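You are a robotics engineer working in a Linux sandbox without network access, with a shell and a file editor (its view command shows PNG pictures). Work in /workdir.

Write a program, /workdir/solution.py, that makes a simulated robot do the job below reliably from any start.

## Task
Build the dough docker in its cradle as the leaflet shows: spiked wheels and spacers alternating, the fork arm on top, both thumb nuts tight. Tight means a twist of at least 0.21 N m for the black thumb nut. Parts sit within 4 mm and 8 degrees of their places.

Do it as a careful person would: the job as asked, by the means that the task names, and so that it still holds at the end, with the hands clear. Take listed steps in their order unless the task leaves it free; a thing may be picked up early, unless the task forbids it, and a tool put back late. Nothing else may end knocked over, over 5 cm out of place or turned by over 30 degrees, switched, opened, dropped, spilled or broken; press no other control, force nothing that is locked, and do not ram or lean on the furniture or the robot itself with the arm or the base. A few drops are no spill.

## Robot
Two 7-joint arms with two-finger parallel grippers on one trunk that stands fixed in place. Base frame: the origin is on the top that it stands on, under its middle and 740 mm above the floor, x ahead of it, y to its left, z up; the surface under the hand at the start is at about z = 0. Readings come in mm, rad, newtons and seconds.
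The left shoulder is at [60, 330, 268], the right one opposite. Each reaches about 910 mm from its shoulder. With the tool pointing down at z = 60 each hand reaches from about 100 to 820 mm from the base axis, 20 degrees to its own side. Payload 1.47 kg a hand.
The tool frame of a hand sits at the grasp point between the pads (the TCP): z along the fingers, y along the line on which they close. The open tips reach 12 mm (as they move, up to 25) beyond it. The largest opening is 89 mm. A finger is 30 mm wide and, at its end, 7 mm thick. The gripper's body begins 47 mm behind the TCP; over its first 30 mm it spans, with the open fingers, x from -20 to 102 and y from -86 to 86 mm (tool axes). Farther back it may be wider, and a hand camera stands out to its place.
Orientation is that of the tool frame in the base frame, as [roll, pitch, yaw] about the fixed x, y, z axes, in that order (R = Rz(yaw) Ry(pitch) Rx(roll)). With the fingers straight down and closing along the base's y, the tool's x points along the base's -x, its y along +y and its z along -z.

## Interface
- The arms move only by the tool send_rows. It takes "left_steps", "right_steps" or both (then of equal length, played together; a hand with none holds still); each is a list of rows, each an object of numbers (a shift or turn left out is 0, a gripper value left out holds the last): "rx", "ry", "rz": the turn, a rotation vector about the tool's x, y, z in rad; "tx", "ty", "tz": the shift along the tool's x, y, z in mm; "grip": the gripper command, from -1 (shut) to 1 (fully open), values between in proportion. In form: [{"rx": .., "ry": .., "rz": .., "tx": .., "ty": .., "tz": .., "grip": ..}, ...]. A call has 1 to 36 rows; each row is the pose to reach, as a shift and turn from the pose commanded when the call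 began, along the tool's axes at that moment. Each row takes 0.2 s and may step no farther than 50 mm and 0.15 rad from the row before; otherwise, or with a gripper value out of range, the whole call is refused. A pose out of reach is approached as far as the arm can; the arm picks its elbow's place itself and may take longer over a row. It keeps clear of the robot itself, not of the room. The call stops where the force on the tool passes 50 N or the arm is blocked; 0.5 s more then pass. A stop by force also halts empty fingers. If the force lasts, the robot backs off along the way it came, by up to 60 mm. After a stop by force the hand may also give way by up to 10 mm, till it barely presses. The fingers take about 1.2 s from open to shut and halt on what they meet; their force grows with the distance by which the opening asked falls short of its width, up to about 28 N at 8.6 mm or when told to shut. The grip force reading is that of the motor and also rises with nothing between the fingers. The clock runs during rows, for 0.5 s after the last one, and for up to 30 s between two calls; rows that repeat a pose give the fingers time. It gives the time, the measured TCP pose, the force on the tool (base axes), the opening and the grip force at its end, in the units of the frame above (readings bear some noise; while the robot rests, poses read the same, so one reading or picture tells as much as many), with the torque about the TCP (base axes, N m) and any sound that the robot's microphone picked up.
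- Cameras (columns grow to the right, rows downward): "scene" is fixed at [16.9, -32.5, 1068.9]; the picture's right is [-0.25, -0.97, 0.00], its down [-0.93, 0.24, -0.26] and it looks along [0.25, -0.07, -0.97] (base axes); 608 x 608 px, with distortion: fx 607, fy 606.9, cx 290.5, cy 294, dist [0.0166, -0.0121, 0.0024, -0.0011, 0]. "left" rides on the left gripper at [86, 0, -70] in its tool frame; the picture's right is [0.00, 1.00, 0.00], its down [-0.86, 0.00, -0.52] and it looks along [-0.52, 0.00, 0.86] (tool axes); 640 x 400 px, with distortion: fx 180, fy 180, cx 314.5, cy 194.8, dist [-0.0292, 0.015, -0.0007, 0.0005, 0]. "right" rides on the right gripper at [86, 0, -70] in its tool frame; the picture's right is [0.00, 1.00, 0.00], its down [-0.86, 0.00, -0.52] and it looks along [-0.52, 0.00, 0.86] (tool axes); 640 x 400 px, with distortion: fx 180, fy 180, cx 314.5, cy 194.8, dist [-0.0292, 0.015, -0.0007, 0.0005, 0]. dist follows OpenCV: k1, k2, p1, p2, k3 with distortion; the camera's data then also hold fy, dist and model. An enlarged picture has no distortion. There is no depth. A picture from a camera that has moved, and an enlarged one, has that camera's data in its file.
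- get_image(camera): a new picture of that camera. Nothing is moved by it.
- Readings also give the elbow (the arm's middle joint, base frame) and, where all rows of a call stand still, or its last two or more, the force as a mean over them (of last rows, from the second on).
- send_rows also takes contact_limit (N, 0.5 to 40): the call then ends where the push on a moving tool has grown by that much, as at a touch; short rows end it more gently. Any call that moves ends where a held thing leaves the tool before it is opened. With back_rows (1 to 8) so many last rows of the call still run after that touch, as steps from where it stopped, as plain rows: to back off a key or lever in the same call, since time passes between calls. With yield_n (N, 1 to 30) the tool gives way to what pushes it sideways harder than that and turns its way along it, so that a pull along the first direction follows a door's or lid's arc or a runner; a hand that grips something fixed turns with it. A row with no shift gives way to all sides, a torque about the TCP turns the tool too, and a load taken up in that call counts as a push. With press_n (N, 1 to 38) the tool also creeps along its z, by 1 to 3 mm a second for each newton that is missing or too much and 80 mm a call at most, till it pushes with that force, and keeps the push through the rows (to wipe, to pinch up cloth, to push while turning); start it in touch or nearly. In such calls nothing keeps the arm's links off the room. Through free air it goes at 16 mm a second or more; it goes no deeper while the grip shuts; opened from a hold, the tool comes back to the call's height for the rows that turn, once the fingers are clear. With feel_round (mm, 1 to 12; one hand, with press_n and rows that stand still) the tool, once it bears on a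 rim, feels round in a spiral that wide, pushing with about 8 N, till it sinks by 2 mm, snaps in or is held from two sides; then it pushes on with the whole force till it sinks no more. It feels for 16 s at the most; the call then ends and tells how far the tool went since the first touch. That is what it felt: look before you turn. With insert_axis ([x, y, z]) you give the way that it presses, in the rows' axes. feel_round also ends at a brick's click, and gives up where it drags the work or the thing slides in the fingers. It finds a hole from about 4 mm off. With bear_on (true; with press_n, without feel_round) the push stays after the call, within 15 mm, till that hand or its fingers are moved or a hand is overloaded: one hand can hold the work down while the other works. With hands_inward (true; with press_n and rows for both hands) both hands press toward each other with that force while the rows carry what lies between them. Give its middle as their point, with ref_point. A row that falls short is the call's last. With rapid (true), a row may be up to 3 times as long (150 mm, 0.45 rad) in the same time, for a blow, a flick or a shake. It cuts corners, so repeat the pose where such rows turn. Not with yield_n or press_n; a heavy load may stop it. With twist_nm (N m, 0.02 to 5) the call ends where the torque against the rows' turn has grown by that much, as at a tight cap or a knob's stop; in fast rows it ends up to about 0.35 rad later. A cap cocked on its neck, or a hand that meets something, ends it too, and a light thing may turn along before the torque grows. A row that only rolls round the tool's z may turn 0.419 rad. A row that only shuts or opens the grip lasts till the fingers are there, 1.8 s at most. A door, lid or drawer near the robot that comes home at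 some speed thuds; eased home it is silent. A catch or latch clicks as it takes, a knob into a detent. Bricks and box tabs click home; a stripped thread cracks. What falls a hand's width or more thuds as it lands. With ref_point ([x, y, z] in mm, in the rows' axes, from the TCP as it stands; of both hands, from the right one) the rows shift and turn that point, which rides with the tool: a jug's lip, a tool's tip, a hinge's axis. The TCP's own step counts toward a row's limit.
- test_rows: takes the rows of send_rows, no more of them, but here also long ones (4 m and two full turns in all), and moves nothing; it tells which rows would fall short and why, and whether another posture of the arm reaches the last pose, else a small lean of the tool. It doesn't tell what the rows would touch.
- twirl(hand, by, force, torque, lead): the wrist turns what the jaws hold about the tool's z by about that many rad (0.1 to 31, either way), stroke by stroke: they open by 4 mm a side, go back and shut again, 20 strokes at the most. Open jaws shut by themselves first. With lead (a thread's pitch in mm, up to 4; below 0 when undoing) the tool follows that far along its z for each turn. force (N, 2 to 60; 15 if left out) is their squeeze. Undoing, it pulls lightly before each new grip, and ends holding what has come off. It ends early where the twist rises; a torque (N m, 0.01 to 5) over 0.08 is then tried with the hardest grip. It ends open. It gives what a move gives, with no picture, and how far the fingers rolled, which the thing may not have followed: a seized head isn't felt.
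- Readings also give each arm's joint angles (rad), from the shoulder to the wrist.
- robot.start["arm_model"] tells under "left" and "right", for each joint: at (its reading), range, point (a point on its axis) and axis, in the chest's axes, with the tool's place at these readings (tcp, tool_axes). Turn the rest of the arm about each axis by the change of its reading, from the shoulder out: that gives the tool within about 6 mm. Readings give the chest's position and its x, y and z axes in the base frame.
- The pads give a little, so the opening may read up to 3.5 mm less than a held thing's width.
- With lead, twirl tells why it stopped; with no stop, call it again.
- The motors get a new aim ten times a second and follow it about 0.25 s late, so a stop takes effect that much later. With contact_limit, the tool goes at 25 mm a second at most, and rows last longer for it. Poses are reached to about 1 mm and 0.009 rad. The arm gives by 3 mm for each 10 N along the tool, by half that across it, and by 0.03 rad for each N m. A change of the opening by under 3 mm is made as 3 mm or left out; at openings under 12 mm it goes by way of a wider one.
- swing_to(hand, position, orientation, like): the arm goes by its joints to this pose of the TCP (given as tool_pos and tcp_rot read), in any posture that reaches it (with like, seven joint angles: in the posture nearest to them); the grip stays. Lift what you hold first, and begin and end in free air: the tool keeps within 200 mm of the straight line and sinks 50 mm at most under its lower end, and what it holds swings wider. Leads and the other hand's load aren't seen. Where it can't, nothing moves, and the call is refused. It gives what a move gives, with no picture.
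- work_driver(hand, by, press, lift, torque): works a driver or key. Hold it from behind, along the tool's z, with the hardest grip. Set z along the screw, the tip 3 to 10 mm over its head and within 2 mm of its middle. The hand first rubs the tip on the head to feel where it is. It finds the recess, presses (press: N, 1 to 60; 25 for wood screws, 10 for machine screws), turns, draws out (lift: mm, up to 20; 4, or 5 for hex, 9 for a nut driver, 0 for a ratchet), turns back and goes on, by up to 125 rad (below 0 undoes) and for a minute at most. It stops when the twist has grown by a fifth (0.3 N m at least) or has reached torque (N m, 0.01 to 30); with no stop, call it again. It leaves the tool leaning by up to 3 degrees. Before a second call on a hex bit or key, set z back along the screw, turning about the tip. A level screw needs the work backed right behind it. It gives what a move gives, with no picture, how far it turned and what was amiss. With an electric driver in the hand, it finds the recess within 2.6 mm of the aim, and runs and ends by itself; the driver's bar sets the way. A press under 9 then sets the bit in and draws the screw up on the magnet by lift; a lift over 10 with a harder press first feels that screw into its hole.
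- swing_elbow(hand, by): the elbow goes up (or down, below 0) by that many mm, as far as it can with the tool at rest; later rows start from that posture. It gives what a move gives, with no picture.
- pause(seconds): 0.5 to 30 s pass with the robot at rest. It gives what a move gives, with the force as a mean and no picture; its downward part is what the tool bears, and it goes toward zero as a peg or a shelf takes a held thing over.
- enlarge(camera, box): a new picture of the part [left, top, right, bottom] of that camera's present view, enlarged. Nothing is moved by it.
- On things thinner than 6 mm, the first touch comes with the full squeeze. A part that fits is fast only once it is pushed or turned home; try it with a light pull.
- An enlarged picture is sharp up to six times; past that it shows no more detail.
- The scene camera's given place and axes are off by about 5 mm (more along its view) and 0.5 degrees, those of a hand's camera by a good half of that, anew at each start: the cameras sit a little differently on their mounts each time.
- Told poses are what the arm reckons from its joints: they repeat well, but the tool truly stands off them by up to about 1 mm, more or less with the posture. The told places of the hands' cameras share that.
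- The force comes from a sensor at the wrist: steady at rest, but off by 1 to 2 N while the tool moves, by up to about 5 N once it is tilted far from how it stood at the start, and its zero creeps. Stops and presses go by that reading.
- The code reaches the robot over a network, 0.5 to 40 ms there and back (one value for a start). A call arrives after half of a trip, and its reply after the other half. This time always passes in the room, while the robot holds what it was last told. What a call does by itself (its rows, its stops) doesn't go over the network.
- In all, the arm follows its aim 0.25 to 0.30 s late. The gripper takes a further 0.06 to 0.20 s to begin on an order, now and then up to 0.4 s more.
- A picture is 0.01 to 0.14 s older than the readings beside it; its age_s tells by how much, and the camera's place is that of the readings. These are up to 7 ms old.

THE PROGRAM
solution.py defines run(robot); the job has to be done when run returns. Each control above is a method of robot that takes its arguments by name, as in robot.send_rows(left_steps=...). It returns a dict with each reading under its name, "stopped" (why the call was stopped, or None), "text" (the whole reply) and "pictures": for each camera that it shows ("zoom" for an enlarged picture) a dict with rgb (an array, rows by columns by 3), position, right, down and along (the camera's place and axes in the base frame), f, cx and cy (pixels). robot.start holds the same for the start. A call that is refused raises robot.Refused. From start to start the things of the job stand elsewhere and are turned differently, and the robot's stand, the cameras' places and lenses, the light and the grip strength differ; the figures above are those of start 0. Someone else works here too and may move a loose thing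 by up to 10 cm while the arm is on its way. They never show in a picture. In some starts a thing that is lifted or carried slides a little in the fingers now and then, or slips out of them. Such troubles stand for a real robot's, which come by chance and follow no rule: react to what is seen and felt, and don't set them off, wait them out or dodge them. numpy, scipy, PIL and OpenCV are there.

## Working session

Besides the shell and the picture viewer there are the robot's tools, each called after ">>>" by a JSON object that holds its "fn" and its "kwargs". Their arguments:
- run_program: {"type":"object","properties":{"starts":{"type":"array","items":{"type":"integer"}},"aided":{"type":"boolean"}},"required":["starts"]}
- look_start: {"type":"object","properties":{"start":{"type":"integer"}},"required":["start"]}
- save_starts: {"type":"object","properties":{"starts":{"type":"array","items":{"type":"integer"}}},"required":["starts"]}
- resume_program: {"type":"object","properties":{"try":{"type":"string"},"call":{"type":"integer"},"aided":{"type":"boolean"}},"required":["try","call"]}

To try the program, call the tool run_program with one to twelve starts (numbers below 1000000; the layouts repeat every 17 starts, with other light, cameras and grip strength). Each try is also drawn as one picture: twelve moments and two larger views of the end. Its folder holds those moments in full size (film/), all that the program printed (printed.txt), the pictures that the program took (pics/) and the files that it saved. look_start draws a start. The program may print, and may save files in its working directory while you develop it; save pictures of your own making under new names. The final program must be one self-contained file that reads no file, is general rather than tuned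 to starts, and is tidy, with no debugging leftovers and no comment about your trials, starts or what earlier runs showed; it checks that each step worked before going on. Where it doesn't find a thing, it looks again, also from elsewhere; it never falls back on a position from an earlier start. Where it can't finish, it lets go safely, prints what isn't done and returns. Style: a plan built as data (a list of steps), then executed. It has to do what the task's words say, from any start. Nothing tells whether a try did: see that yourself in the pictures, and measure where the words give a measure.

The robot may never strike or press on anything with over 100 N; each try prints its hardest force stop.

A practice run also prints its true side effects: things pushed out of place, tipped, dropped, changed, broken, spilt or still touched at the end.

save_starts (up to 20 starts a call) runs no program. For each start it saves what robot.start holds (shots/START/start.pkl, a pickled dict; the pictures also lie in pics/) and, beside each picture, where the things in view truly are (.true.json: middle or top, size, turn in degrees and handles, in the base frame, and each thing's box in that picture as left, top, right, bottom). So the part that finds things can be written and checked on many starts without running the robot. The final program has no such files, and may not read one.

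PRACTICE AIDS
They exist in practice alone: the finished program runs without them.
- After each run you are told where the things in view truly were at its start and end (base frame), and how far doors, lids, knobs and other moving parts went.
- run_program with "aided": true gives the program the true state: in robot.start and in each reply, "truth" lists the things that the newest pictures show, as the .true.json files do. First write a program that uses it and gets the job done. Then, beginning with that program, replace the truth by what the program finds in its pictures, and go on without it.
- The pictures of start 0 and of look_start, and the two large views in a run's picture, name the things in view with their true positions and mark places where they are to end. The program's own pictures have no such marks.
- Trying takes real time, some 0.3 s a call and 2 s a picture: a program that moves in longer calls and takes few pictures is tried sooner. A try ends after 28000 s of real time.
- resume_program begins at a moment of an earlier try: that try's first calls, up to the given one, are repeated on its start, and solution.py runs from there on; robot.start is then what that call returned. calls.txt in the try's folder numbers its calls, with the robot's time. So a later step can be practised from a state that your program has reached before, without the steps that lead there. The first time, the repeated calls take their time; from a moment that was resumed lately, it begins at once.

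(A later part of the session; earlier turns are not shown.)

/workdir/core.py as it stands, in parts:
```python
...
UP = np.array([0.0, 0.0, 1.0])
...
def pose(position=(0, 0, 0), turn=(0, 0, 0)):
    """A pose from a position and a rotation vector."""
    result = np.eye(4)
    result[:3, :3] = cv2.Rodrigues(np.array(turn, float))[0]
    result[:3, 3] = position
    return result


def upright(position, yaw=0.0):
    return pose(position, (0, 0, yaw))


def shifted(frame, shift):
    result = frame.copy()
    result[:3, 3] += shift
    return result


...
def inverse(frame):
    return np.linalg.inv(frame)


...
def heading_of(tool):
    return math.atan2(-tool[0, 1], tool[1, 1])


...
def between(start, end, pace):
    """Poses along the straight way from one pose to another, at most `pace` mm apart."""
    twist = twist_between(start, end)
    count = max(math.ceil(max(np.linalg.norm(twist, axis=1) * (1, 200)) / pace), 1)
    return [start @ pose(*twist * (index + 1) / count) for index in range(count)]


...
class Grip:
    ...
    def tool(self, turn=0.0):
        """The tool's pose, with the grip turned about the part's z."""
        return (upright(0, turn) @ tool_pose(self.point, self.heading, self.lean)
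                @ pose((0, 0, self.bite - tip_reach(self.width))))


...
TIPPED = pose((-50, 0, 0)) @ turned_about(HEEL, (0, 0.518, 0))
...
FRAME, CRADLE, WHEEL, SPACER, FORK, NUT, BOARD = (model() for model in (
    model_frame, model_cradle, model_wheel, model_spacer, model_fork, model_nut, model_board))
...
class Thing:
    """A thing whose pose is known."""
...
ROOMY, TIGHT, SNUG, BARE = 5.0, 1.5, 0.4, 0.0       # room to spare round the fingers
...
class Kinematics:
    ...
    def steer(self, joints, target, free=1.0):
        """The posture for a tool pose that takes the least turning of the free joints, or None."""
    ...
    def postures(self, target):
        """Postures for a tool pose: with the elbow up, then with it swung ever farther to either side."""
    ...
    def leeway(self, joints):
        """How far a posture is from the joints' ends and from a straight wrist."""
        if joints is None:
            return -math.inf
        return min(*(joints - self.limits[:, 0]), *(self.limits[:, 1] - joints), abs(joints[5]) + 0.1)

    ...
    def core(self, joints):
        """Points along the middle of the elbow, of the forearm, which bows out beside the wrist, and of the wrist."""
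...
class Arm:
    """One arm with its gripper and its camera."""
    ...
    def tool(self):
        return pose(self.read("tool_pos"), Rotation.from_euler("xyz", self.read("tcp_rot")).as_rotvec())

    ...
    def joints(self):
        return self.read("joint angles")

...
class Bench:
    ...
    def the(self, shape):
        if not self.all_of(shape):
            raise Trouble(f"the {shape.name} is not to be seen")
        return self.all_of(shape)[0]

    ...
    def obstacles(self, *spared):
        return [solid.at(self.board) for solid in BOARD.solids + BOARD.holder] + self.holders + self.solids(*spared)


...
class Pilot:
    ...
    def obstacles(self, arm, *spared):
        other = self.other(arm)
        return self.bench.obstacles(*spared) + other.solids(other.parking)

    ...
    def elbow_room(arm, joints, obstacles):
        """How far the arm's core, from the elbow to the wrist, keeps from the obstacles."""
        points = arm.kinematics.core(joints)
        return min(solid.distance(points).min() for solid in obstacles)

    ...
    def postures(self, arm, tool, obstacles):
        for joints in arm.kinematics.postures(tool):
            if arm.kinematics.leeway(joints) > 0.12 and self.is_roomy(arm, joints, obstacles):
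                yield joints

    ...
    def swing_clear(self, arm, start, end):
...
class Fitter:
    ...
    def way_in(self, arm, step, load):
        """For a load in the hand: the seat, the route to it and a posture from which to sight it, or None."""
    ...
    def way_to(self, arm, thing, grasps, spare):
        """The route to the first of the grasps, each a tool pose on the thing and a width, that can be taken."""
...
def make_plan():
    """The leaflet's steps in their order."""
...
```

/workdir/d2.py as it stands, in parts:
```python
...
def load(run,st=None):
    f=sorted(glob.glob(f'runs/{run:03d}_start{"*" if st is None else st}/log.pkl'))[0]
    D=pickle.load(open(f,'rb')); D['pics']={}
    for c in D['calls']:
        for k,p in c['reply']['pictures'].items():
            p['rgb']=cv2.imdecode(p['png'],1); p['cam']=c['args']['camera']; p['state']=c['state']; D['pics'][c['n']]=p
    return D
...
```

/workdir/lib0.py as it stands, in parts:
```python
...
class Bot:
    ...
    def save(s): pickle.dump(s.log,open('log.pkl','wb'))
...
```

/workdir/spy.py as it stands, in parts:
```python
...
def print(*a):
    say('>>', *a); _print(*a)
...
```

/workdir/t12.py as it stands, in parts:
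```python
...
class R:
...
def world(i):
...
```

>>> {"fn": "run_program", "kwargs": {"starts": [172]}}

```text
start 172: the program ran to its end; ended at 1289 s after 555 calls; force stops 0; side effects: docker arm is still touched; picture: runs/049_start172/film.png
truly, at the start (base frame, mm): docker cradle middle [338.0, -102.0, 56.0], turned -113.0 degrees; docker frame middle [470.0, -365.0, 95.0], turned -90.0 degrees; spiked wheel middle [455.0, 120.0, 31.0], turned -90.0 degrees; spacer middle [488.0, -24.0, 19.0], turned 39.0 degrees; spiked wheel middle [455.0, 208.0, 31.0], turned -90.0 degrees; spacer middle [347.0, -434.0, 19.0], turned 180.0 degrees; spiked wheel middle [455.0, 296.0, 31.0], turned -90.0 degrees; spacer middle [325.0, -323.0, 19.0], turned -31.0 degrees; spiked wheel middle [365.0, 120.0, 31.0], turned -90.0 degrees; spacer middle [222.0, -339.0, 19.0], turned 160.0 degrees; spiked wheel middle [365.0, 208.0, 31.0], turned -90.0 degrees; spacer middle [247.0, -456.0, 19.0], turned -166.0 degrees; spiked wheel middle [365.0, 296.0, 31.0], turned -90.0 degrees; spacer middle [276.0, -290.0, 19.0], turned 78.0 degrees; spiked wheel middle [275.0, 120.0, 31.0], turned -90.0 degrees; fork arm middle [411.0, -360.0, 29.0], turned -90.0 degrees
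truly, at the end (base frame, mm): docker cradle middle [338.0, -102.0, 56.0], turned -113.0 degrees; docker frame middle [330.0, -120.0, 100.0], turned -112.0 degrees; spiked wheel middle [363.0, -41.0, 77.0], turned 155.0 degrees; spacer middle [362.0, -41.0, 48.0], turned -82.0 degrees; spiked wheel middle [363.0, -42.0, 114.0], turned 159.0 degrees; spacer middle [363.0, -41.0, 86.0], turned 125.0 degrees; spiked wheel middle [362.0, -41.0, 152.0], turned -139.0 degrees; spacer middle [362.0, -41.0, 67.0], turned -82.0 degrees; spiked wheel middle [363.0, -41.0, 39.0], turned 157.0 degrees; spacer middle [363.0, -41.0, 124.0], turned 68.0 degrees; spiked wheel middle [363.0, -42.0, 95.0], turned 125.0 degrees; spacer middle [363.0, -41.0, 142.0], turned 158.0 degrees; spiked wheel middle [363.0, -41.0, 133.0], turned -142.0 degrees; spacer middle [363.0, -41.0, 105.0], turned -3.0 degrees; spiked wheel middle [362.0, -41.0, 58.0], turned 128.0 degrees; fork arm middle [474.0, -150.0, 231.0], turned -150.0 degrees
Trouble with the spacer 2 on the axle: the spacer is no longer where it was.
Trouble with the fork arm on the studs: the fork arm slipped out of the fingers.
Trouble with the fork arm on the studs: the right arm cannot follow a straight line there.
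Trouble with the fork arm on the studs: the right arm cannot follow a straight line there.
Trouble with the fork arm on the studs: the right arm cannot follow a straight line there.
Trouble with the fork arm on the studs: the right arm cannot follow a straight line there.
Trouble with the fork arm on the studs: the right arm cannot follow a straight line there.
Trouble with the fork arm on the studs: the right arm cannot follow a straight line there.
Trouble with the fork arm on the studs: the right arm cannot follow a straight line there.
Trouble with the fork arm on the studs: the right arm cannot follow a straight line there.
Trouble with the fork arm on the studs: the right arm cannot follow a straight line there.
Trouble with the fork arm on the studs: the right arm cannot follow a straight line there.
Trouble with the fork arm on the studs: the right arm cannot follow a straight line there.
Trouble in withdrawing: the right arm cannot follow a straight line there.
Not done: fork arm on the studs; thumb nut tight on the axle; thumb nut tight on the post.
```

```bash
cd /workdir; grep -n ">>" runs/049_start172/trace.txt | head -4; awk '/fork arm slipped out/{f=NR} END{print f}' runs/049_start172/trace.txt; tail -90 runs/049_start172/trace.txt | cut -c1-260
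```

```text
286:>> Trouble with the spacer 2 on the axle: the spacer is no longer where it was.
701:>> Trouble with the fork arm on the studs: the fork arm slipped out of the fingers.
724:>> Trouble with the fork arm on the studs: the right arm cannot follow a straight line there.
727:>> Trouble with the fork arm on the studs: the right arm cannot follow a straight line there.
701
#506 enlarge left 
follow frame 0.82 [ 330.02 -120.46   22.81] by [ 0.63 -0.7  -0.11] [-0.05 -0.08 -0.13]
#507 1195s send_ l  [362.0, -41.5, 249.6] F [0.2, 0.9, 1.1] M [-0.16, 0.01, 0.01] w 54.7 27.2
#508 1197s send_ l {'contact_limit': 7.0} [363.0, -42.1, 214.8] F [0.3, 0.7, 1.3] M [-0.12, 0.03, 0.01] w 54.7 27.7
#509 enlarge left 
follow frame 0.82 [ 330.02 -120.46   22.71] by [ 0.   0.  -0.1] [-0.   -0.01 -0.01]
held 0.76 [-0.1   0.2  17.42] by [0.19 0.18 0.35] [-0.01 -0.38  0.14]
#510 1198s send_ l {'contact_limit': 7.0} [362.8, -42.1, 207.4] F [0.1, 1.0, 1.3] M [-0.17, -0.01, 0.01] w 54.7 27.4
#511 1203s send_ l {'contact_limit': 4.0} [363.4, -42.0, 168.5] F [-0.1, 0.8, 2.2] M [-0.11, 0.01, 0.02] w 54.7 27.3 stopped in row 21 (left hand): the force on the tool changed by as much as was asked; the commanded pose now lies on the row's line, as far alo
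height -1.47 of 0.0 0.0 (-0.2, 0) at [0.05 0.28]
#512 1204s send_ l  [363.4, -41.9, 168.4] F [0.2, 0.8, 1.4] M [-0.14, 0.01, 0.01] w 67.0 0.2
#513 1206s send_ l {'contact_limit': 7.0} [363.3, -41.8, 193.5] F [0.1, 0.9, 1.0] M [-0.15, -0.01, 0.01] w 67.0 0.0
#514 1207s send_ l  [362.8, -41.3, 247.0] F [0.4, 0.8, 1.0] M [-0.13, 0.03, 0.01] w 67.0 0.0
#515 enlarge left 
CHECK spiked wheel 7 on the axle 0.7 [ 0.89 -0.35 -0.11] [0.05 0.16 0.22]
PICK right fork arm [ 410.77 -360.48   29.  ] heading 90 tilt 0 [-0.    0.   22.85] 26.0
#516 1212s swing l  [224.7, 469.3, 389.4] F [0.4, 0.8, 1.2] M [-0.14, 0.04, 0.01] w 67.0 0.0
#517 1215s swing r  [411.0, -360.4, 252.9] F [-0.2, 0.4, 0.7] M [-0.04, -0.01, -0.02] w 37.4 0.0
#518 1216s send_ r  [410.8, -360.5, 252.8] F [-0.3, 0.3, 0.6] M [-0.04, -0.02, -0.02] w 46.4 0.0
#519 enlarge right 
follow fork arm 0.92 [ 410.77 -360.67   28.91] by [ 0.   -0.19 -0.09] [0.   0.16 0.01]
#520 1223s send_ r {'contact_limit': 7.0} [410.5, -360.7, 96.9] F [0.0, 0.2, 0.7] M [-0.02, 0.03, -0.02] w 46.4 0.1
#521 enlarge right 
follow fork arm 0.84 [ 410.71 -360.62   29.29] by [-0.07  0.05  0.37] [ 0.04  0.2  -0.04]
#522 1224s send_ r {'contact_limit': 7.0} [410.9, -360.1, 77.7] F [0.1, 0.2, 1.0] M [-0.03, 0.03, -0.02] w 46.4 0.1
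#523 1227s send_ r {'contact_limit': 5.0} [410.9, -360.0, 52.4] F [0.0, 0.1, 1.2] M [0.0, 0.02, -0.02] w 46.4 0.1
#524 1228s send_ r  [410.8, -360.0, 52.5] F [-0.5, 0.2, 1.4] M [-0.01, 0.03, -0.02] w 25.9 28.0
#525 1230s send_ r {'contact_limit': 7.0} [410.9, -360.7, 77.3] F [0.0, 0.2, -0.5] M [-0.02, 0.03, -0.02] w 25.9 28.3
#526 1232s send_ r  [410.4, -360.4, 252.1] F [0.1, 0.5, -0.6] M [-0.06, 0.04, -0.02] w 25.9 28.2
#527 1234s swing r  [387.7, -60.0, 255.3] F [-0.8, 1.1, 1.3] M [-0.08, -0.06, -0.04] w 0.0 20.2 heard: thud stopped (right hand): the held thing left the tool; the commanded pose is now the measured one
#528 1236s send_ r  [390.7, -65.4, 254.2] F [0.1, 0.2, 0.6] M [-0.01, 0.05, -0.02] w 38.2 0.0
>> Trouble with the fork arm on the studs: the fork arm slipped out of the fingers.
#529 1240s swing r  [351.4, -88.4, 290.8] F [0.0, 0.4, 0.5] M [-0.04, 0.04, -0.03] w 38.2 0.1
#530 enlarge right 
hints fork arm True [(np.float64(0.53), [444.0, -100.0, 19.0])]
#531 1244s swing r  [404.1, -122.8, 254.6] F [-0.2, 0.0, 0.8] M [0.0, -0.01, -0.03] w 38.2 0.0
#532 enlarge right 
#533 1248s swing r  [333.9, -104.2, 255.3] F [0.3, 0.1, 0.8] M [0.0, 0.08, -0.02] w 38.2 0.0
#534 enlarge right 
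EXAMINE fork arm 0.93 [ 444.07 -100.38   16.47] yaw 87.6 tilt 0.4
PICK right fork arm [ 444.07 -100.38   17.  ] heading -92 tilt 15 [-12.     0.    23.35] 26.0
#535 1256s swing r  [444.8, -94.5, 256.7] F [-0.1, 0.0, 0.7] M [-0.02, 0.03, -0.03] w 38.2 0.0
#536 enlarge right 
follow fork arm 0.96 [ 443.9  -100.47   17.11] by [-0.17 -0.09  0.11] [-0.    0.18 -0.07]
#537 1264s send_ r {'contact_limit': 7.0} [444.3, -94.6, 87.5] F [-0.1, -0.3, 0.7] M [0.03, 0.03, -0.02] w 38.2 0.1
#538 enlarge right 
follow fork arm 0.96 [ 443.96 -100.36   16.99] by [ 0.06  0.11 -0.12] [-0.01 -0.13 -0.  ]
#539 1266s send_ r {'contact_limit': 7.0} [444.5, -94.8, 67.4] F [0.1, 0.0, 0.9] M [-0.02, 0.05, -0.02] w 38.2 0.1
#540 1268s send_ r {'contact_limit': 5.0} [444.3, -94.3, 42.7] F [0.4, 0.0, 0.8] M [-0.02, 0.1, -0.01] w 38.2 0.1
#541 1269s send_ r  [444.3, -94.2, 42.6] F [0.4, -0.1, 0.9] M [-0.01, 0.1, -0.01] w 25.9 28.0
#542 1271s send_ r {'contact_limit': 7.0} [444.1, -94.7, 67.7] F [0.2, -0.1, -0.3] M [0.0, 0.06, -0.02] w 25.9 27.9
#543 1273s send_ r  [443.7, -94.7, 256.3] F [0.2, 0.1, -0.3] M [-0.02, 0.05, -0.02] w 25.9 27.5
LAY [ 473.77 -150.49   18.02] tilt 0 yaw 30 [-0.75 -0.49  1.01  2.26  0.6   0.96 -0.56]
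#544 1276s swing r  [478.9, -147.1, 256.0] F [-0.1, 0.3, -0.1] M [-0.05, 0.05, -0.03] w 25.9 28.2
>> Trouble with the fork arm on the studs: the right arm cannot follow a straight line there.
LAY [ 473.77 -150.49   18.02] tilt 0 yaw 30 [-0.75 -0.49  1.01  2.26  0.6   0.96 -0.56]
#545 1277s swing r  [478.9, -147.2, 256.3] F [0.0, 0.4, -0.1] M [-0.07, 0.07, -0.03] w 25.9 28.1
>> Trouble with the fork arm on the studs: the right arm cannot follow a straight line there.
LAY [ 473.77 -150.49   18.02] tilt 0 yaw 30 [-0.75 -0.49  1.01  2.26  0.6   0.96 -0.56]
#546 1278s swing r  [478.9, -147.2, 256.3] F [-0.1, 0.4, -0.2] M [-0.06, 0.04, -0.03] w 25.9 27.8
>> Trouble with the fork arm on the studs: the right arm cannot follow a straight line there.
LAY [ 473.77 -150.49   18.02] tilt 0 yaw 30 [-0.75 -0.49  1.01  2.26  0.6   0.96 -0.56]
#547 1279s swing r  [478.9, -147.2, 256.3] F [0.0, 0.4, -0.1] M [-0.06, 0.05, -0.03] w 25.9 27.2
>> Trouble with the fork arm on the studs: the right arm cannot follow a straight line there.
LAY [ 473.77 -150.49   18.02] tilt 0 yaw 30 [-0.75 -0.49  1.01  2.26  0.6   0.96 -0.56]
#548 1281s swing r  [478.9, -147.2, 256.3] F [0.0, 0.4, -0.2] M [-0.05, 0.05, -0.03] w 25.9 27.6
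>> Trouble with the fork arm on the studs: the right arm cannot follow a straight line there.
LAY [ 473.77 -150.49   18.02] tilt 0 yaw 30 [-0.75 -0.49  1.01  2.26  0.6   0.96 -0.56]
#549 1282s swing r  [478.9, -147.2, 256.3] F [0.0, 0.5, -0.3] M [-0.07, 0.05, -0.03] w 25.9 27.7
>> Trouble with the fork arm on the studs: the right arm cannot follow a straight line there.
LAY [ 473.77 -150.49   18.02] tilt 0 yaw 30 [-0.75 -0.49  1.01  2.26  0.6   0.96 -0.56]
#550 1283s swing r  [478.9, -147.2, 256.3] F [0.1, 0.3, -0.2] M [-0.05, 0.06, -0.03] w 25.9 27.5
>> Trouble with the fork arm on the studs: the right arm cannot follow a straight line there.
LAY [ 473.77 -150.49   18.02] tilt 0 yaw 30 [-0.75 -0.49  1.01  2.26  0.6   0.96 -0.56]
#551 1284s swing r  [478.9, -147.2, 256.3] F [0.1, 0.4, 0.0] M [-0.07, 0.07, -0.03] w 25.9 28.0
>> Trouble with the fork arm on the studs: the right arm cannot follow a straight line there.
LAY [ 473.77 -150.49   18.02] tilt 0 yaw 30 [-0.75 -0.49  1.01  2.26  0.6   0.96 -0.56]
#552 1285s swing r  [478.9, -147.2, 256.3] F [0.0, 0.5, -0.1] M [-0.07, 0.05, -0.03] w 25.9 27.9
>> Trouble with the fork arm on the studs: the right arm cannot follow a straight line there.
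LAY [ 473.77 -150.49   18.02] tilt 0 yaw 30 [-0.75 -0.49  1.01  2.26  0.6   0.96 -0.56]
#553 1287s swing r  [478.9, -147.2, 256.3] F [0.0, 0.5, -0.1] M [-0.08, 0.05, -0.03] w 25.9 27.8
>> Trouble with the fork arm on the studs: the right arm cannot follow a straight line there.
LAY [ 473.77 -150.49   18.02] tilt 0 yaw 30 [-0.75 -0.49  1.01  2.26  0.6   0.96 -0.56]
#554 1288s swing r  [478.9, -147.2, 256.3] F [0.1, 0.4, 0.0] M [-0.06, 0.07, -0.03] w 25.9 27.4
>> Trouble with the fork arm on the studs: the right arm cannot follow a straight line there.
LAY [ 473.77 -150.49   18.02] tilt 0 yaw 30 [-0.75 -0.49  1.01  2.26  0.6   0.96 -0.56]
#555 1289s swing r  [478.9, -147.2, 256.3] F [0.1, 0.4, -0.1] M [-0.06, 0.07, -0.02] w 25.9 27.8
>> Trouble in withdrawing: the right arm cannot follow a straight line there.
>> Not done: fork arm on the studs; thumb nut tight on the axle; thumb nut tight on the post.
TIME 1026 {'get_image': 2, 'swing_to': 206, 'enlarge': 106, 'send_rows': 333, 'test_rows': 3} cpu 380 MB 370 Sat Dec 26 19:24:24 2026
```

```bash
cd /workdir && python3 - <<'EOF'
from PIL import Image, ImageDraw
import json,glob
fs=sorted(glob.glob('runs/048_start172/pics/*_zoom.png'))[-20:]
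W=Image.new('RGB',(1600,1280))
for k,f in enumerate(fs):
    im=Image.open(f).convert('RGB'); im.thumbnail((320,320))
    j=json.load(open(f[:-3]+'json'))
    ImageDraw.Draw(im).text((4,4),f[-12:-9],fill='red')
    W.paste(im,(k%5*320,k//5*320))
    print(f[-12:-9],j['position'],j['along'])
W.save('/workdir/m172.png')
EOF
```

```text
155 [349.2, -187.8, 363.0] [0.0111, 0.032, -0.9994]
157 [337.0, -103.6, 366.1] [0.015, 0.0342, -0.9993]
161 [213.3, -45.2, 360.4] [0.0036, -0.5149, -0.8572]
164 [331.2, -77.1, 325.5] [0.0015, -0.5153, -0.8569]
166 [190.4, -94.3, 325.2] [0.2603, -0.4456, -0.8565]
169 [268.7, -124.0, 350.6] [0.2615, 0.0047, -0.9652]
172 [268.5, -124.0, 285.8] [0.2609, 0.0046, -0.9654]
179 [349.9, -130.4, 343.7] [0.4494, 0.2932, -0.8439]
188 [402.2, -71.6, 325.1] [0.4468, -0.2592, -0.8562]
190 [346.3, -202.6, 325.7] [0.5183, 0.0063, -0.8552]
194 [417.3, -126.6, 370.8] [0.1344, 0.2316, -0.9635]
196 [417.4, -126.9, 237.3] [0.1342, 0.2315, -0.9635]
206 [322.6, -245.0, 359.8] [0.5181, 0.0046, -0.8554]
208 [399.0, -94.7, 325.3] [0.5176, 0.0006, -0.8557]
210 [529.6, -203.3, 324.7] [-0.5163, 0.0015, -0.8564]
213 [469.1, -105.7, 325.5] [-0.5154, -0.0006, -0.8569]
215 [379.3, -239.5, 325.1] [-0.259, 0.4497, -0.8548]
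218 [418.1, -127.0, 369.0] [0.0667, 0.1197, -0.9906]
220 [417.5, -126.6, 236.2] [0.0682, 0.1121, -0.9914]
228 [433.4, -108.1, 365.9] [0.0045, 0.1329, -0.9911]
```

View /workdir/m172.png

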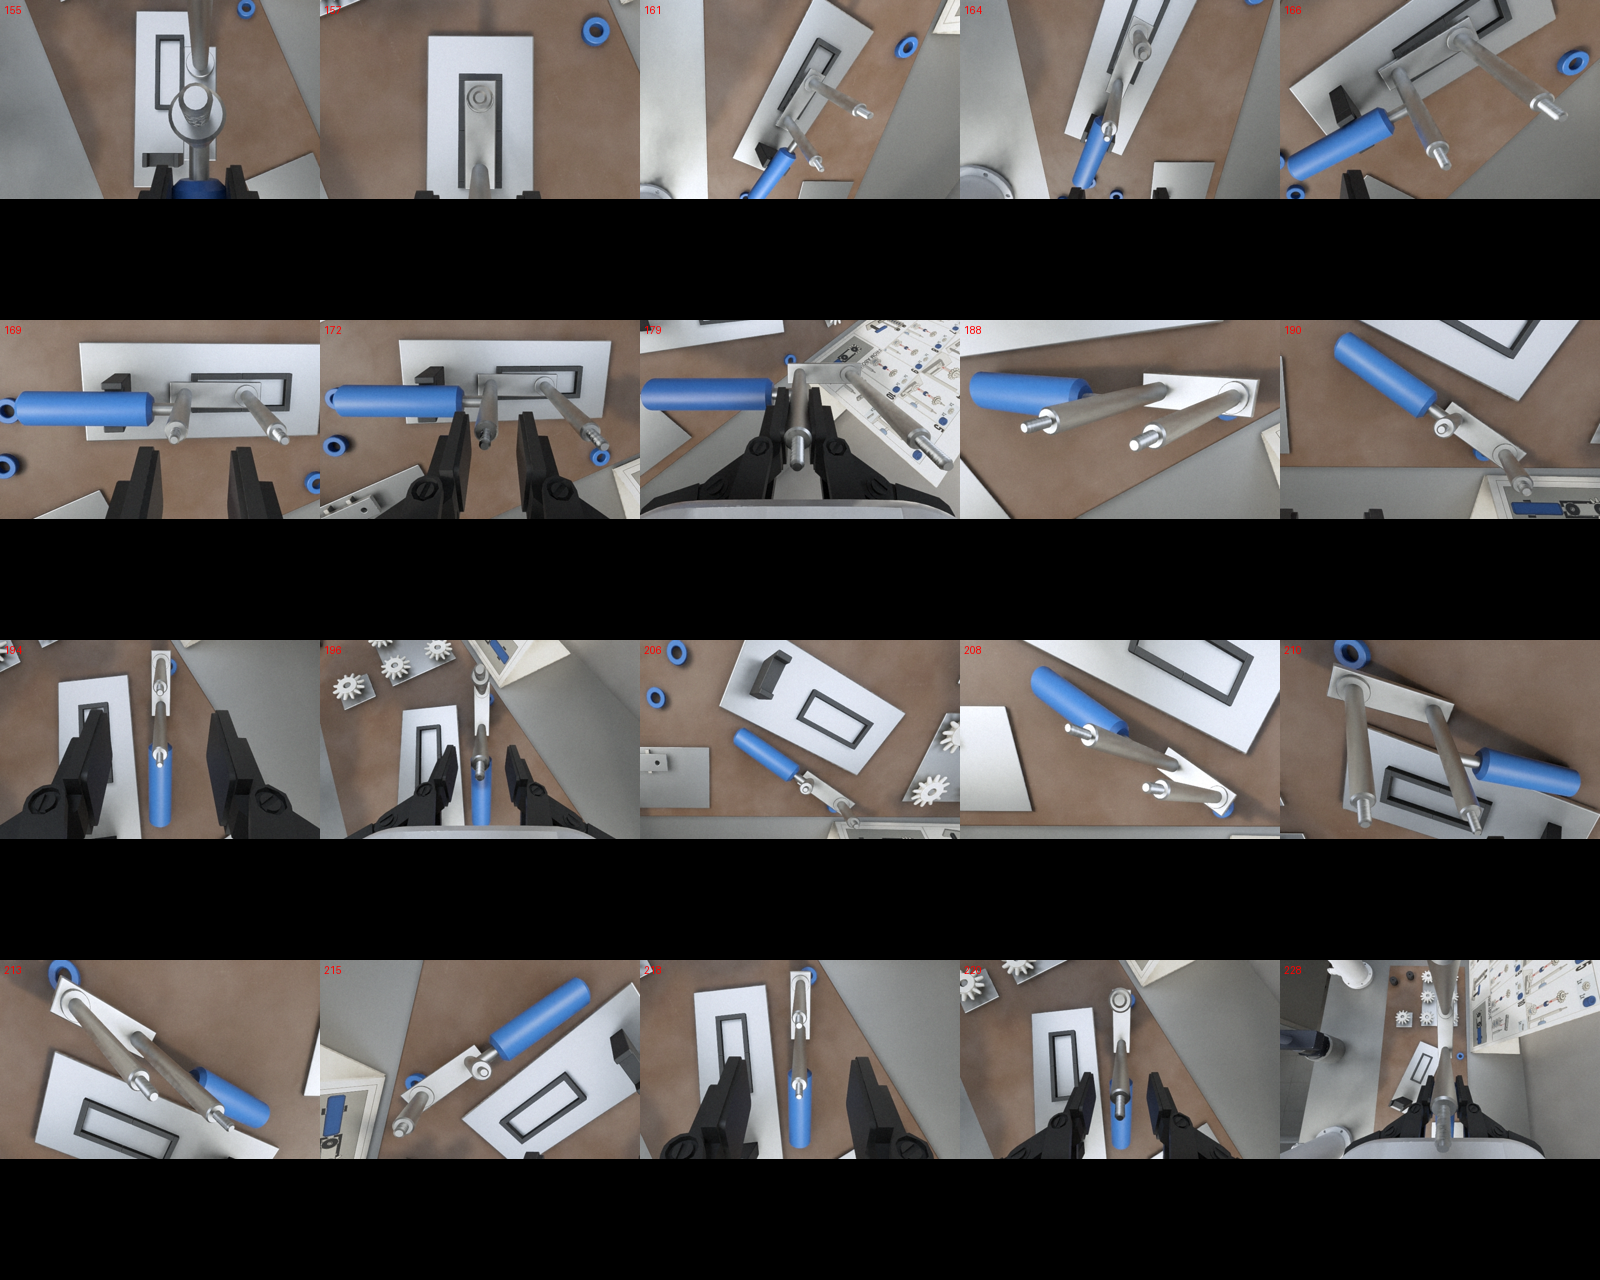

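```bash
cd /workdir && cat t12.py | head -60; python3 - <<'EOF'
import pickle,numpy as np
np.set_printoptions(precision=2,suppress=True,linewidth=200)
D=pickle.load(open('runs/049_start172/log.pkl','rb'))
for c in D['calls'][-14:-9]:
    print(c['n'],c['call'],np.array(c['args'].get('like',[])),c['state']['right_joint angles'],c['state']['right_elbow'],c['state']['right_tcp_rot'])
print(D['start']['arm_model']['right']['range'])
EOF
```

```text
# offline planning check with true poses
from d2 import *
import sys,time
class R:
    Refused=KeyError
    def __init__(s,st): s.start=st
names={'docker cradle':CRADLE,'docker frame':FRAME,'spiked wheel':WHEEL,'spacer':SPACER,'fork arm':FORK}
def world(i):
    st=start(i); r=R(st); rd=dict(st)
    bench=Bench(st,[Arm(r,rd,n) for n in ('right','left')]); pilot=Pilot(bench); f=Fitter(bench,pilot,None)
    bench.board=upright(F(i)*(1,1,0)+(-115,293,14)); pilot.choose_parking()
    for t in truth(i):
        sh=names.get(t['name']) or (NUT if 'nut' in t['name'] else None)
        if sh is None: continue
        P=upright(t['centre'],math.radians(t.get('yaw') or 0))
        if sh is CRADLE: P=P@pose((-34.8,0,-32.5))
        if sh is FRAME: P=P@pose((0,0,-77.3))
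        if t.get('tilt',0)>5: P=pose(t['centre'],(0,-math.radians(t['tilt']),0))
        bench.add(Thing(sh,P))
    return bench,pilot,f
if __name__=='__main__':
  for i in map(int,sys.argv[1:]) if sys.argv[1:] else range(17):
    t0=time.time(); bench,pilot,f=world(i); plan=make_plan(); out=[]
    print(i,'park',[round(a.parking[0],1) for a in bench.arms],'cradle',bench.the(CRADLE).position.round(),round(math.degrees(yaw_of(bench.the(CRADLE).frame))),{s.name:bench.missing(s) for s in KINDS if bench.missing(s)})
    for step in plan:
        sh=step.shape
        takers=[(a,st) for st in sh.grips for a in bench.arms if f.way_in(a,step,Thing(sh,inverse(st.tool()),st.width))]
        parts=bench.all_of(sh); s=''.join(sorted({a.name[0] for a,_ in takers})) or 'NONE'
        got=None
        for spare,part,(arm,st) in itertools.product((ROOMY,TIGHT),parts,takers):
            part.frame=righted(part)
            if f.way_to(arm,part,f.square_grasps(arm,part,st),spare): got=part; s+=':'+arm.name[0].upper()+('' if spare==ROOMY else 't')+(str(sh.grips.index(st)) if st!=sh.grips[0] else ''); break
        if not got and parts:
            got=parts[0]; a,h,g=next(((a,h,g) for g,sp in ((f.leaning_grasps,TIGHT),(f.leaning_grasps,SNUG)) for a in sorted(bench.arms,key=lambda a:level_distance(a.kinematics.shoulder,got.position)) for h in [f.way_to(a,got,g(a,got,sp),sp)] if h),(None,None,None)); s+=':'+(a.name[0]+g.__name__[0].upper()+'%.0f%s'%(math.degrees(math.asin(h.goal[2,0])),h.load.frame[:3,3].round(1))+('' if f.way_down(a,h.load,takers[0][0]) else 'NOLAY') if h else 'NOHOLD')
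        if got: bench.things.remove(got)
        if sh is FRAME:
            c=bench.the(CRADLE); bench.things.remove(c); bench.things.append(Thing(FRAME,c.frame@pose(-FOOT))); bench.built.append(Thing(CRADLE,pose(FOOT)))
        else: bench.built.append(Thing(sh,step.seat))
        out.append(s)
    print('   ',' | '.join(out),'%.0fs'%(time.time()-t0),flush=True)
542 send_rows [] [0.496, 0.154, 0.003, 2.412, 0.496, 0.489, -1.459] [144.9, -284.0, 548.8] [-3.14, -0.264, 1.527]
543 send_rows [] [0.466, -0.175, -0.016, 2.192, 0.271, 1.018, -1.21] [61.1, -330.9, 565.8] [-3.14, -0.264, 1.527]
544 swing_to [-0.75 -0.49  1.01  2.26  0.6   0.96 -0.56] [-0.717, -0.475, 0.99, 2.269, 0.578, 0.951, -0.552] [7.0, -226.0, 542.0] [-3.138, -0.267, 0.525]
545 swing_to [-0.75 -0.49  1.01  2.26  0.6   0.96 -0.56] [-0.716, -0.473, 0.988, 2.267, 0.578, 0.951, -0.552] [7.0, -226.0, 542.0] [-3.138, -0.267, 0.525]
546 swing_to [-0.75 -0.49  1.01  2.26  0.6   0.96 -0.56] [-0.716, -0.475, 0.988, 2.267, 0.578, 0.951, -0.552] [7.0, -226.0, 542.0] [-3.138, -0.267, 0.525]
[[-3.05433, 3.05433], [-2.02458, 2.05949], [-3.05433, 3.05433], [-0.05236, 3.15905], [-3.05433, 3.05433], [-1.65806, 3.10669], [-3.05433, 3.05433]]
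```

```bash
cd /workdir && cat > t86.py <<'EOF'
from t12 import *
import pickle
core.VERBOSE=False
np.set_printoptions(precision=3,suppress=True,linewidth=200)
D=pickle.load(open('runs/049_start172/log.pkl','rb'))
c=D['calls'][543]
arm=Arm(R(D['start']),dict(D['start']),'right'); K=arm.kinematics
top=pose(c['args']['position'],Rotation.from_euler('xyz',c['args']['orientation']).as_rotvec())
goal=shifted(top,(42.5-top[2,3])*UP); near=shifted(goal,25*UP)
for j in (np.array(c['args']['like']),np.array(c['state']['right_joint angles'])):
    print('from',j)
    for t in between(top,near,35)+between(near,goal,35):
        n=K.steer(j,t); print('  ',t[2,3].round(),n,K.leeway(n),None if n is None else np.abs(n-j).max()); 
        if n is None: break
        j=n
print('postures',[(j.round(2),round(K.leeway(j),2)) for j in K.postures(top)])
# 048/172
bench,pilot,f=world(2); step=make_plan()[0]
bench.things.remove(bench.the(FRAME))
arm=bench.arms[0]; K=arm.kinematics
for g in FRAME.grips:
    load=Thing(FRAME,inverse(g.tool()),27.)
    arm.load=load; arm.readings['right_grip_width']=27.
    w=f.way_in(arm,step,load)
    print(g.lean,w and (w[3].round(2),pilot.elbow_room(arm,w[3],pilot.obstacles(arm)),pilot.elbow_room(arm,w[1].joints,pilot.obstacles(arm)),w[2][:3,3].round(),math.degrees(heading_of(w[2]))))
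    if w:
        bench.arms[1].readings['left_joint angles']=bench.arms[1].parking
        for yaw in (-120,-90):
            P=upright((434,-118,14),math.radians(yaw))@TIPPED
            r=f.way_to(arm,Thing(FRAME,P),[(g.tool(),27.)],TIGHT)
            print('   ',yaw,r and (r.joints.round(2),pilot.swing_clear(arm,r.joints,w[3])))
EOF
OMP_NUM_THREADS=1 python3 t86.py
```

```text
from [-0.746 -0.492  1.011  2.264  0.597  0.963 -0.564]
   225.0 [-0.764 -0.456  1.072  2.324  0.611  0.863 -0.572] 0.7556931851023418 0.09999953734918132
   193.0 [-0.799 -0.403  1.15   2.377  0.615  0.754 -0.573] 0.7031586543002613 0.10876202547730329
   162.0 [-0.867 -0.329  1.259  2.422  0.599  0.634 -0.561] 0.658050515785495 0.11996532663645687
   130.0 [-1.015 -0.231  1.44   2.461  0.536  0.5   -0.519] 0.6001296466506677 0.1813255381392347
   99.0 [-1.426 -0.166  1.871  2.488  0.486  0.376 -0.487] 0.4759028081754627 0.4309299458790239
   67.0 [-1.716 -0.25   2.195  2.478  0.703  0.317 -0.653] 0.4169774256190296 0.32358049496043884
   42.0 [-1.854 -0.324  2.359  2.456  0.883  0.281 -0.795] 0.3807955994375063 0.1803254751065121
from [-0.717 -0.475  0.99   2.269  0.578  0.951 -0.552]
   225.0 [-0.737 -0.437  1.052  2.327  0.586  0.851 -0.553] 0.7530831069172401 0.10018167469073025
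   193.0 [-0.772 -0.382  1.128  2.38   0.586  0.741 -0.552] 0.7001432417824853 0.10956287140709631
   162.0 [-0.837 -0.305  1.232  2.426  0.561  0.62  -0.534] 0.6543850654864913 0.12088461245415782
   130.0 [-0.987 -0.198  1.411  2.466  0.477  0.485 -0.476] 0.5845900930254148 0.17860330376466038
   99.0 [-1.528 -0.119  1.965  2.497  0.374  0.356 -0.405] 0.4557482055027947 0.5541480400274068
   67.0 [-1.728 -0.245  2.206  2.479  0.691  0.314 -0.645] 0.4136381666991855 0.31731079180952043
   42.0 [-1.864 -0.32   2.369  2.457  0.874  0.277 -0.788] 0.3772122489730537 0.1823740455737114
postures [(array([ 0.4 , -0.24,  0.  ,  2.3 ,  0.04,  0.83, -0.15]), np.float64(0.78)), (array([ 1.17, -0.33, -0.72,  2.29, -0.26,  0.85,  0.08]), np.float64(0.79)), (array([-0.38, -0.33,  0.72,  2.29,  0.34,  0.87, -0.38]), np.float64(0.79)), (array([ 1.54, -0.49, -1.01,  2.27, -0.53,  0.93,  0.28]), np.float64(0.81)), (array([-0.75, -0.49,  1.01,  2.26,  0.6 ,  0.96, -0.56]), np.float64(0.82)), (array([ 1.76, -0.72, -1.13,  2.24, -0.79,  1.08,  0.46]), np.float64(0.84)), (array([-0.98, -0.72,  1.13,  2.23,  0.84,  1.13, -0.74]), np.float64(0.85))]
0.58 (array([ 0.04, -0.91,  0.  ,  2.8 ,  0.6 ,  1.07, -1.38]), np.float64(183.16894229868734), np.float64(176.6137299314852), array([ 337., -218.,  258.]), -113.0)
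    -120 None
    -90 None
0.3 (array([-0.19, -0.83,  0.32,  2.64,  0.54,  1.21, -1.29]), np.float64(204.92483436624877), np.float64(174.76674849834546), array([ 338., -215.,  257.]), -113.0)
    -120 (array([ 0.39, -0.5 ,  0.  ,  2.67,  1.08,  0.53, -1.5 ]), True)
    -90 (array([ 0.15, -0.26,  0.  ,  2.4 ,  0.95,  1.09, -1.92]), True)
0.8 None
0.16 (array([ 1.42, -1.11, -0.79,  2.55, -0.66,  1.4 , -0.16]), np.float64(47.75247075408777), np.float64(89.24611933915912), array([ 339., -214.,  255.]), -113.0)
    -120 (array([ 0.4 , -0.47,  0.  ,  2.61,  0.77,  0.57, -1.22]), False)
    -90 (array([ 0.22, -0.27,  0.  ,  2.37,  0.79,  1.04, -1.77]), False)
```

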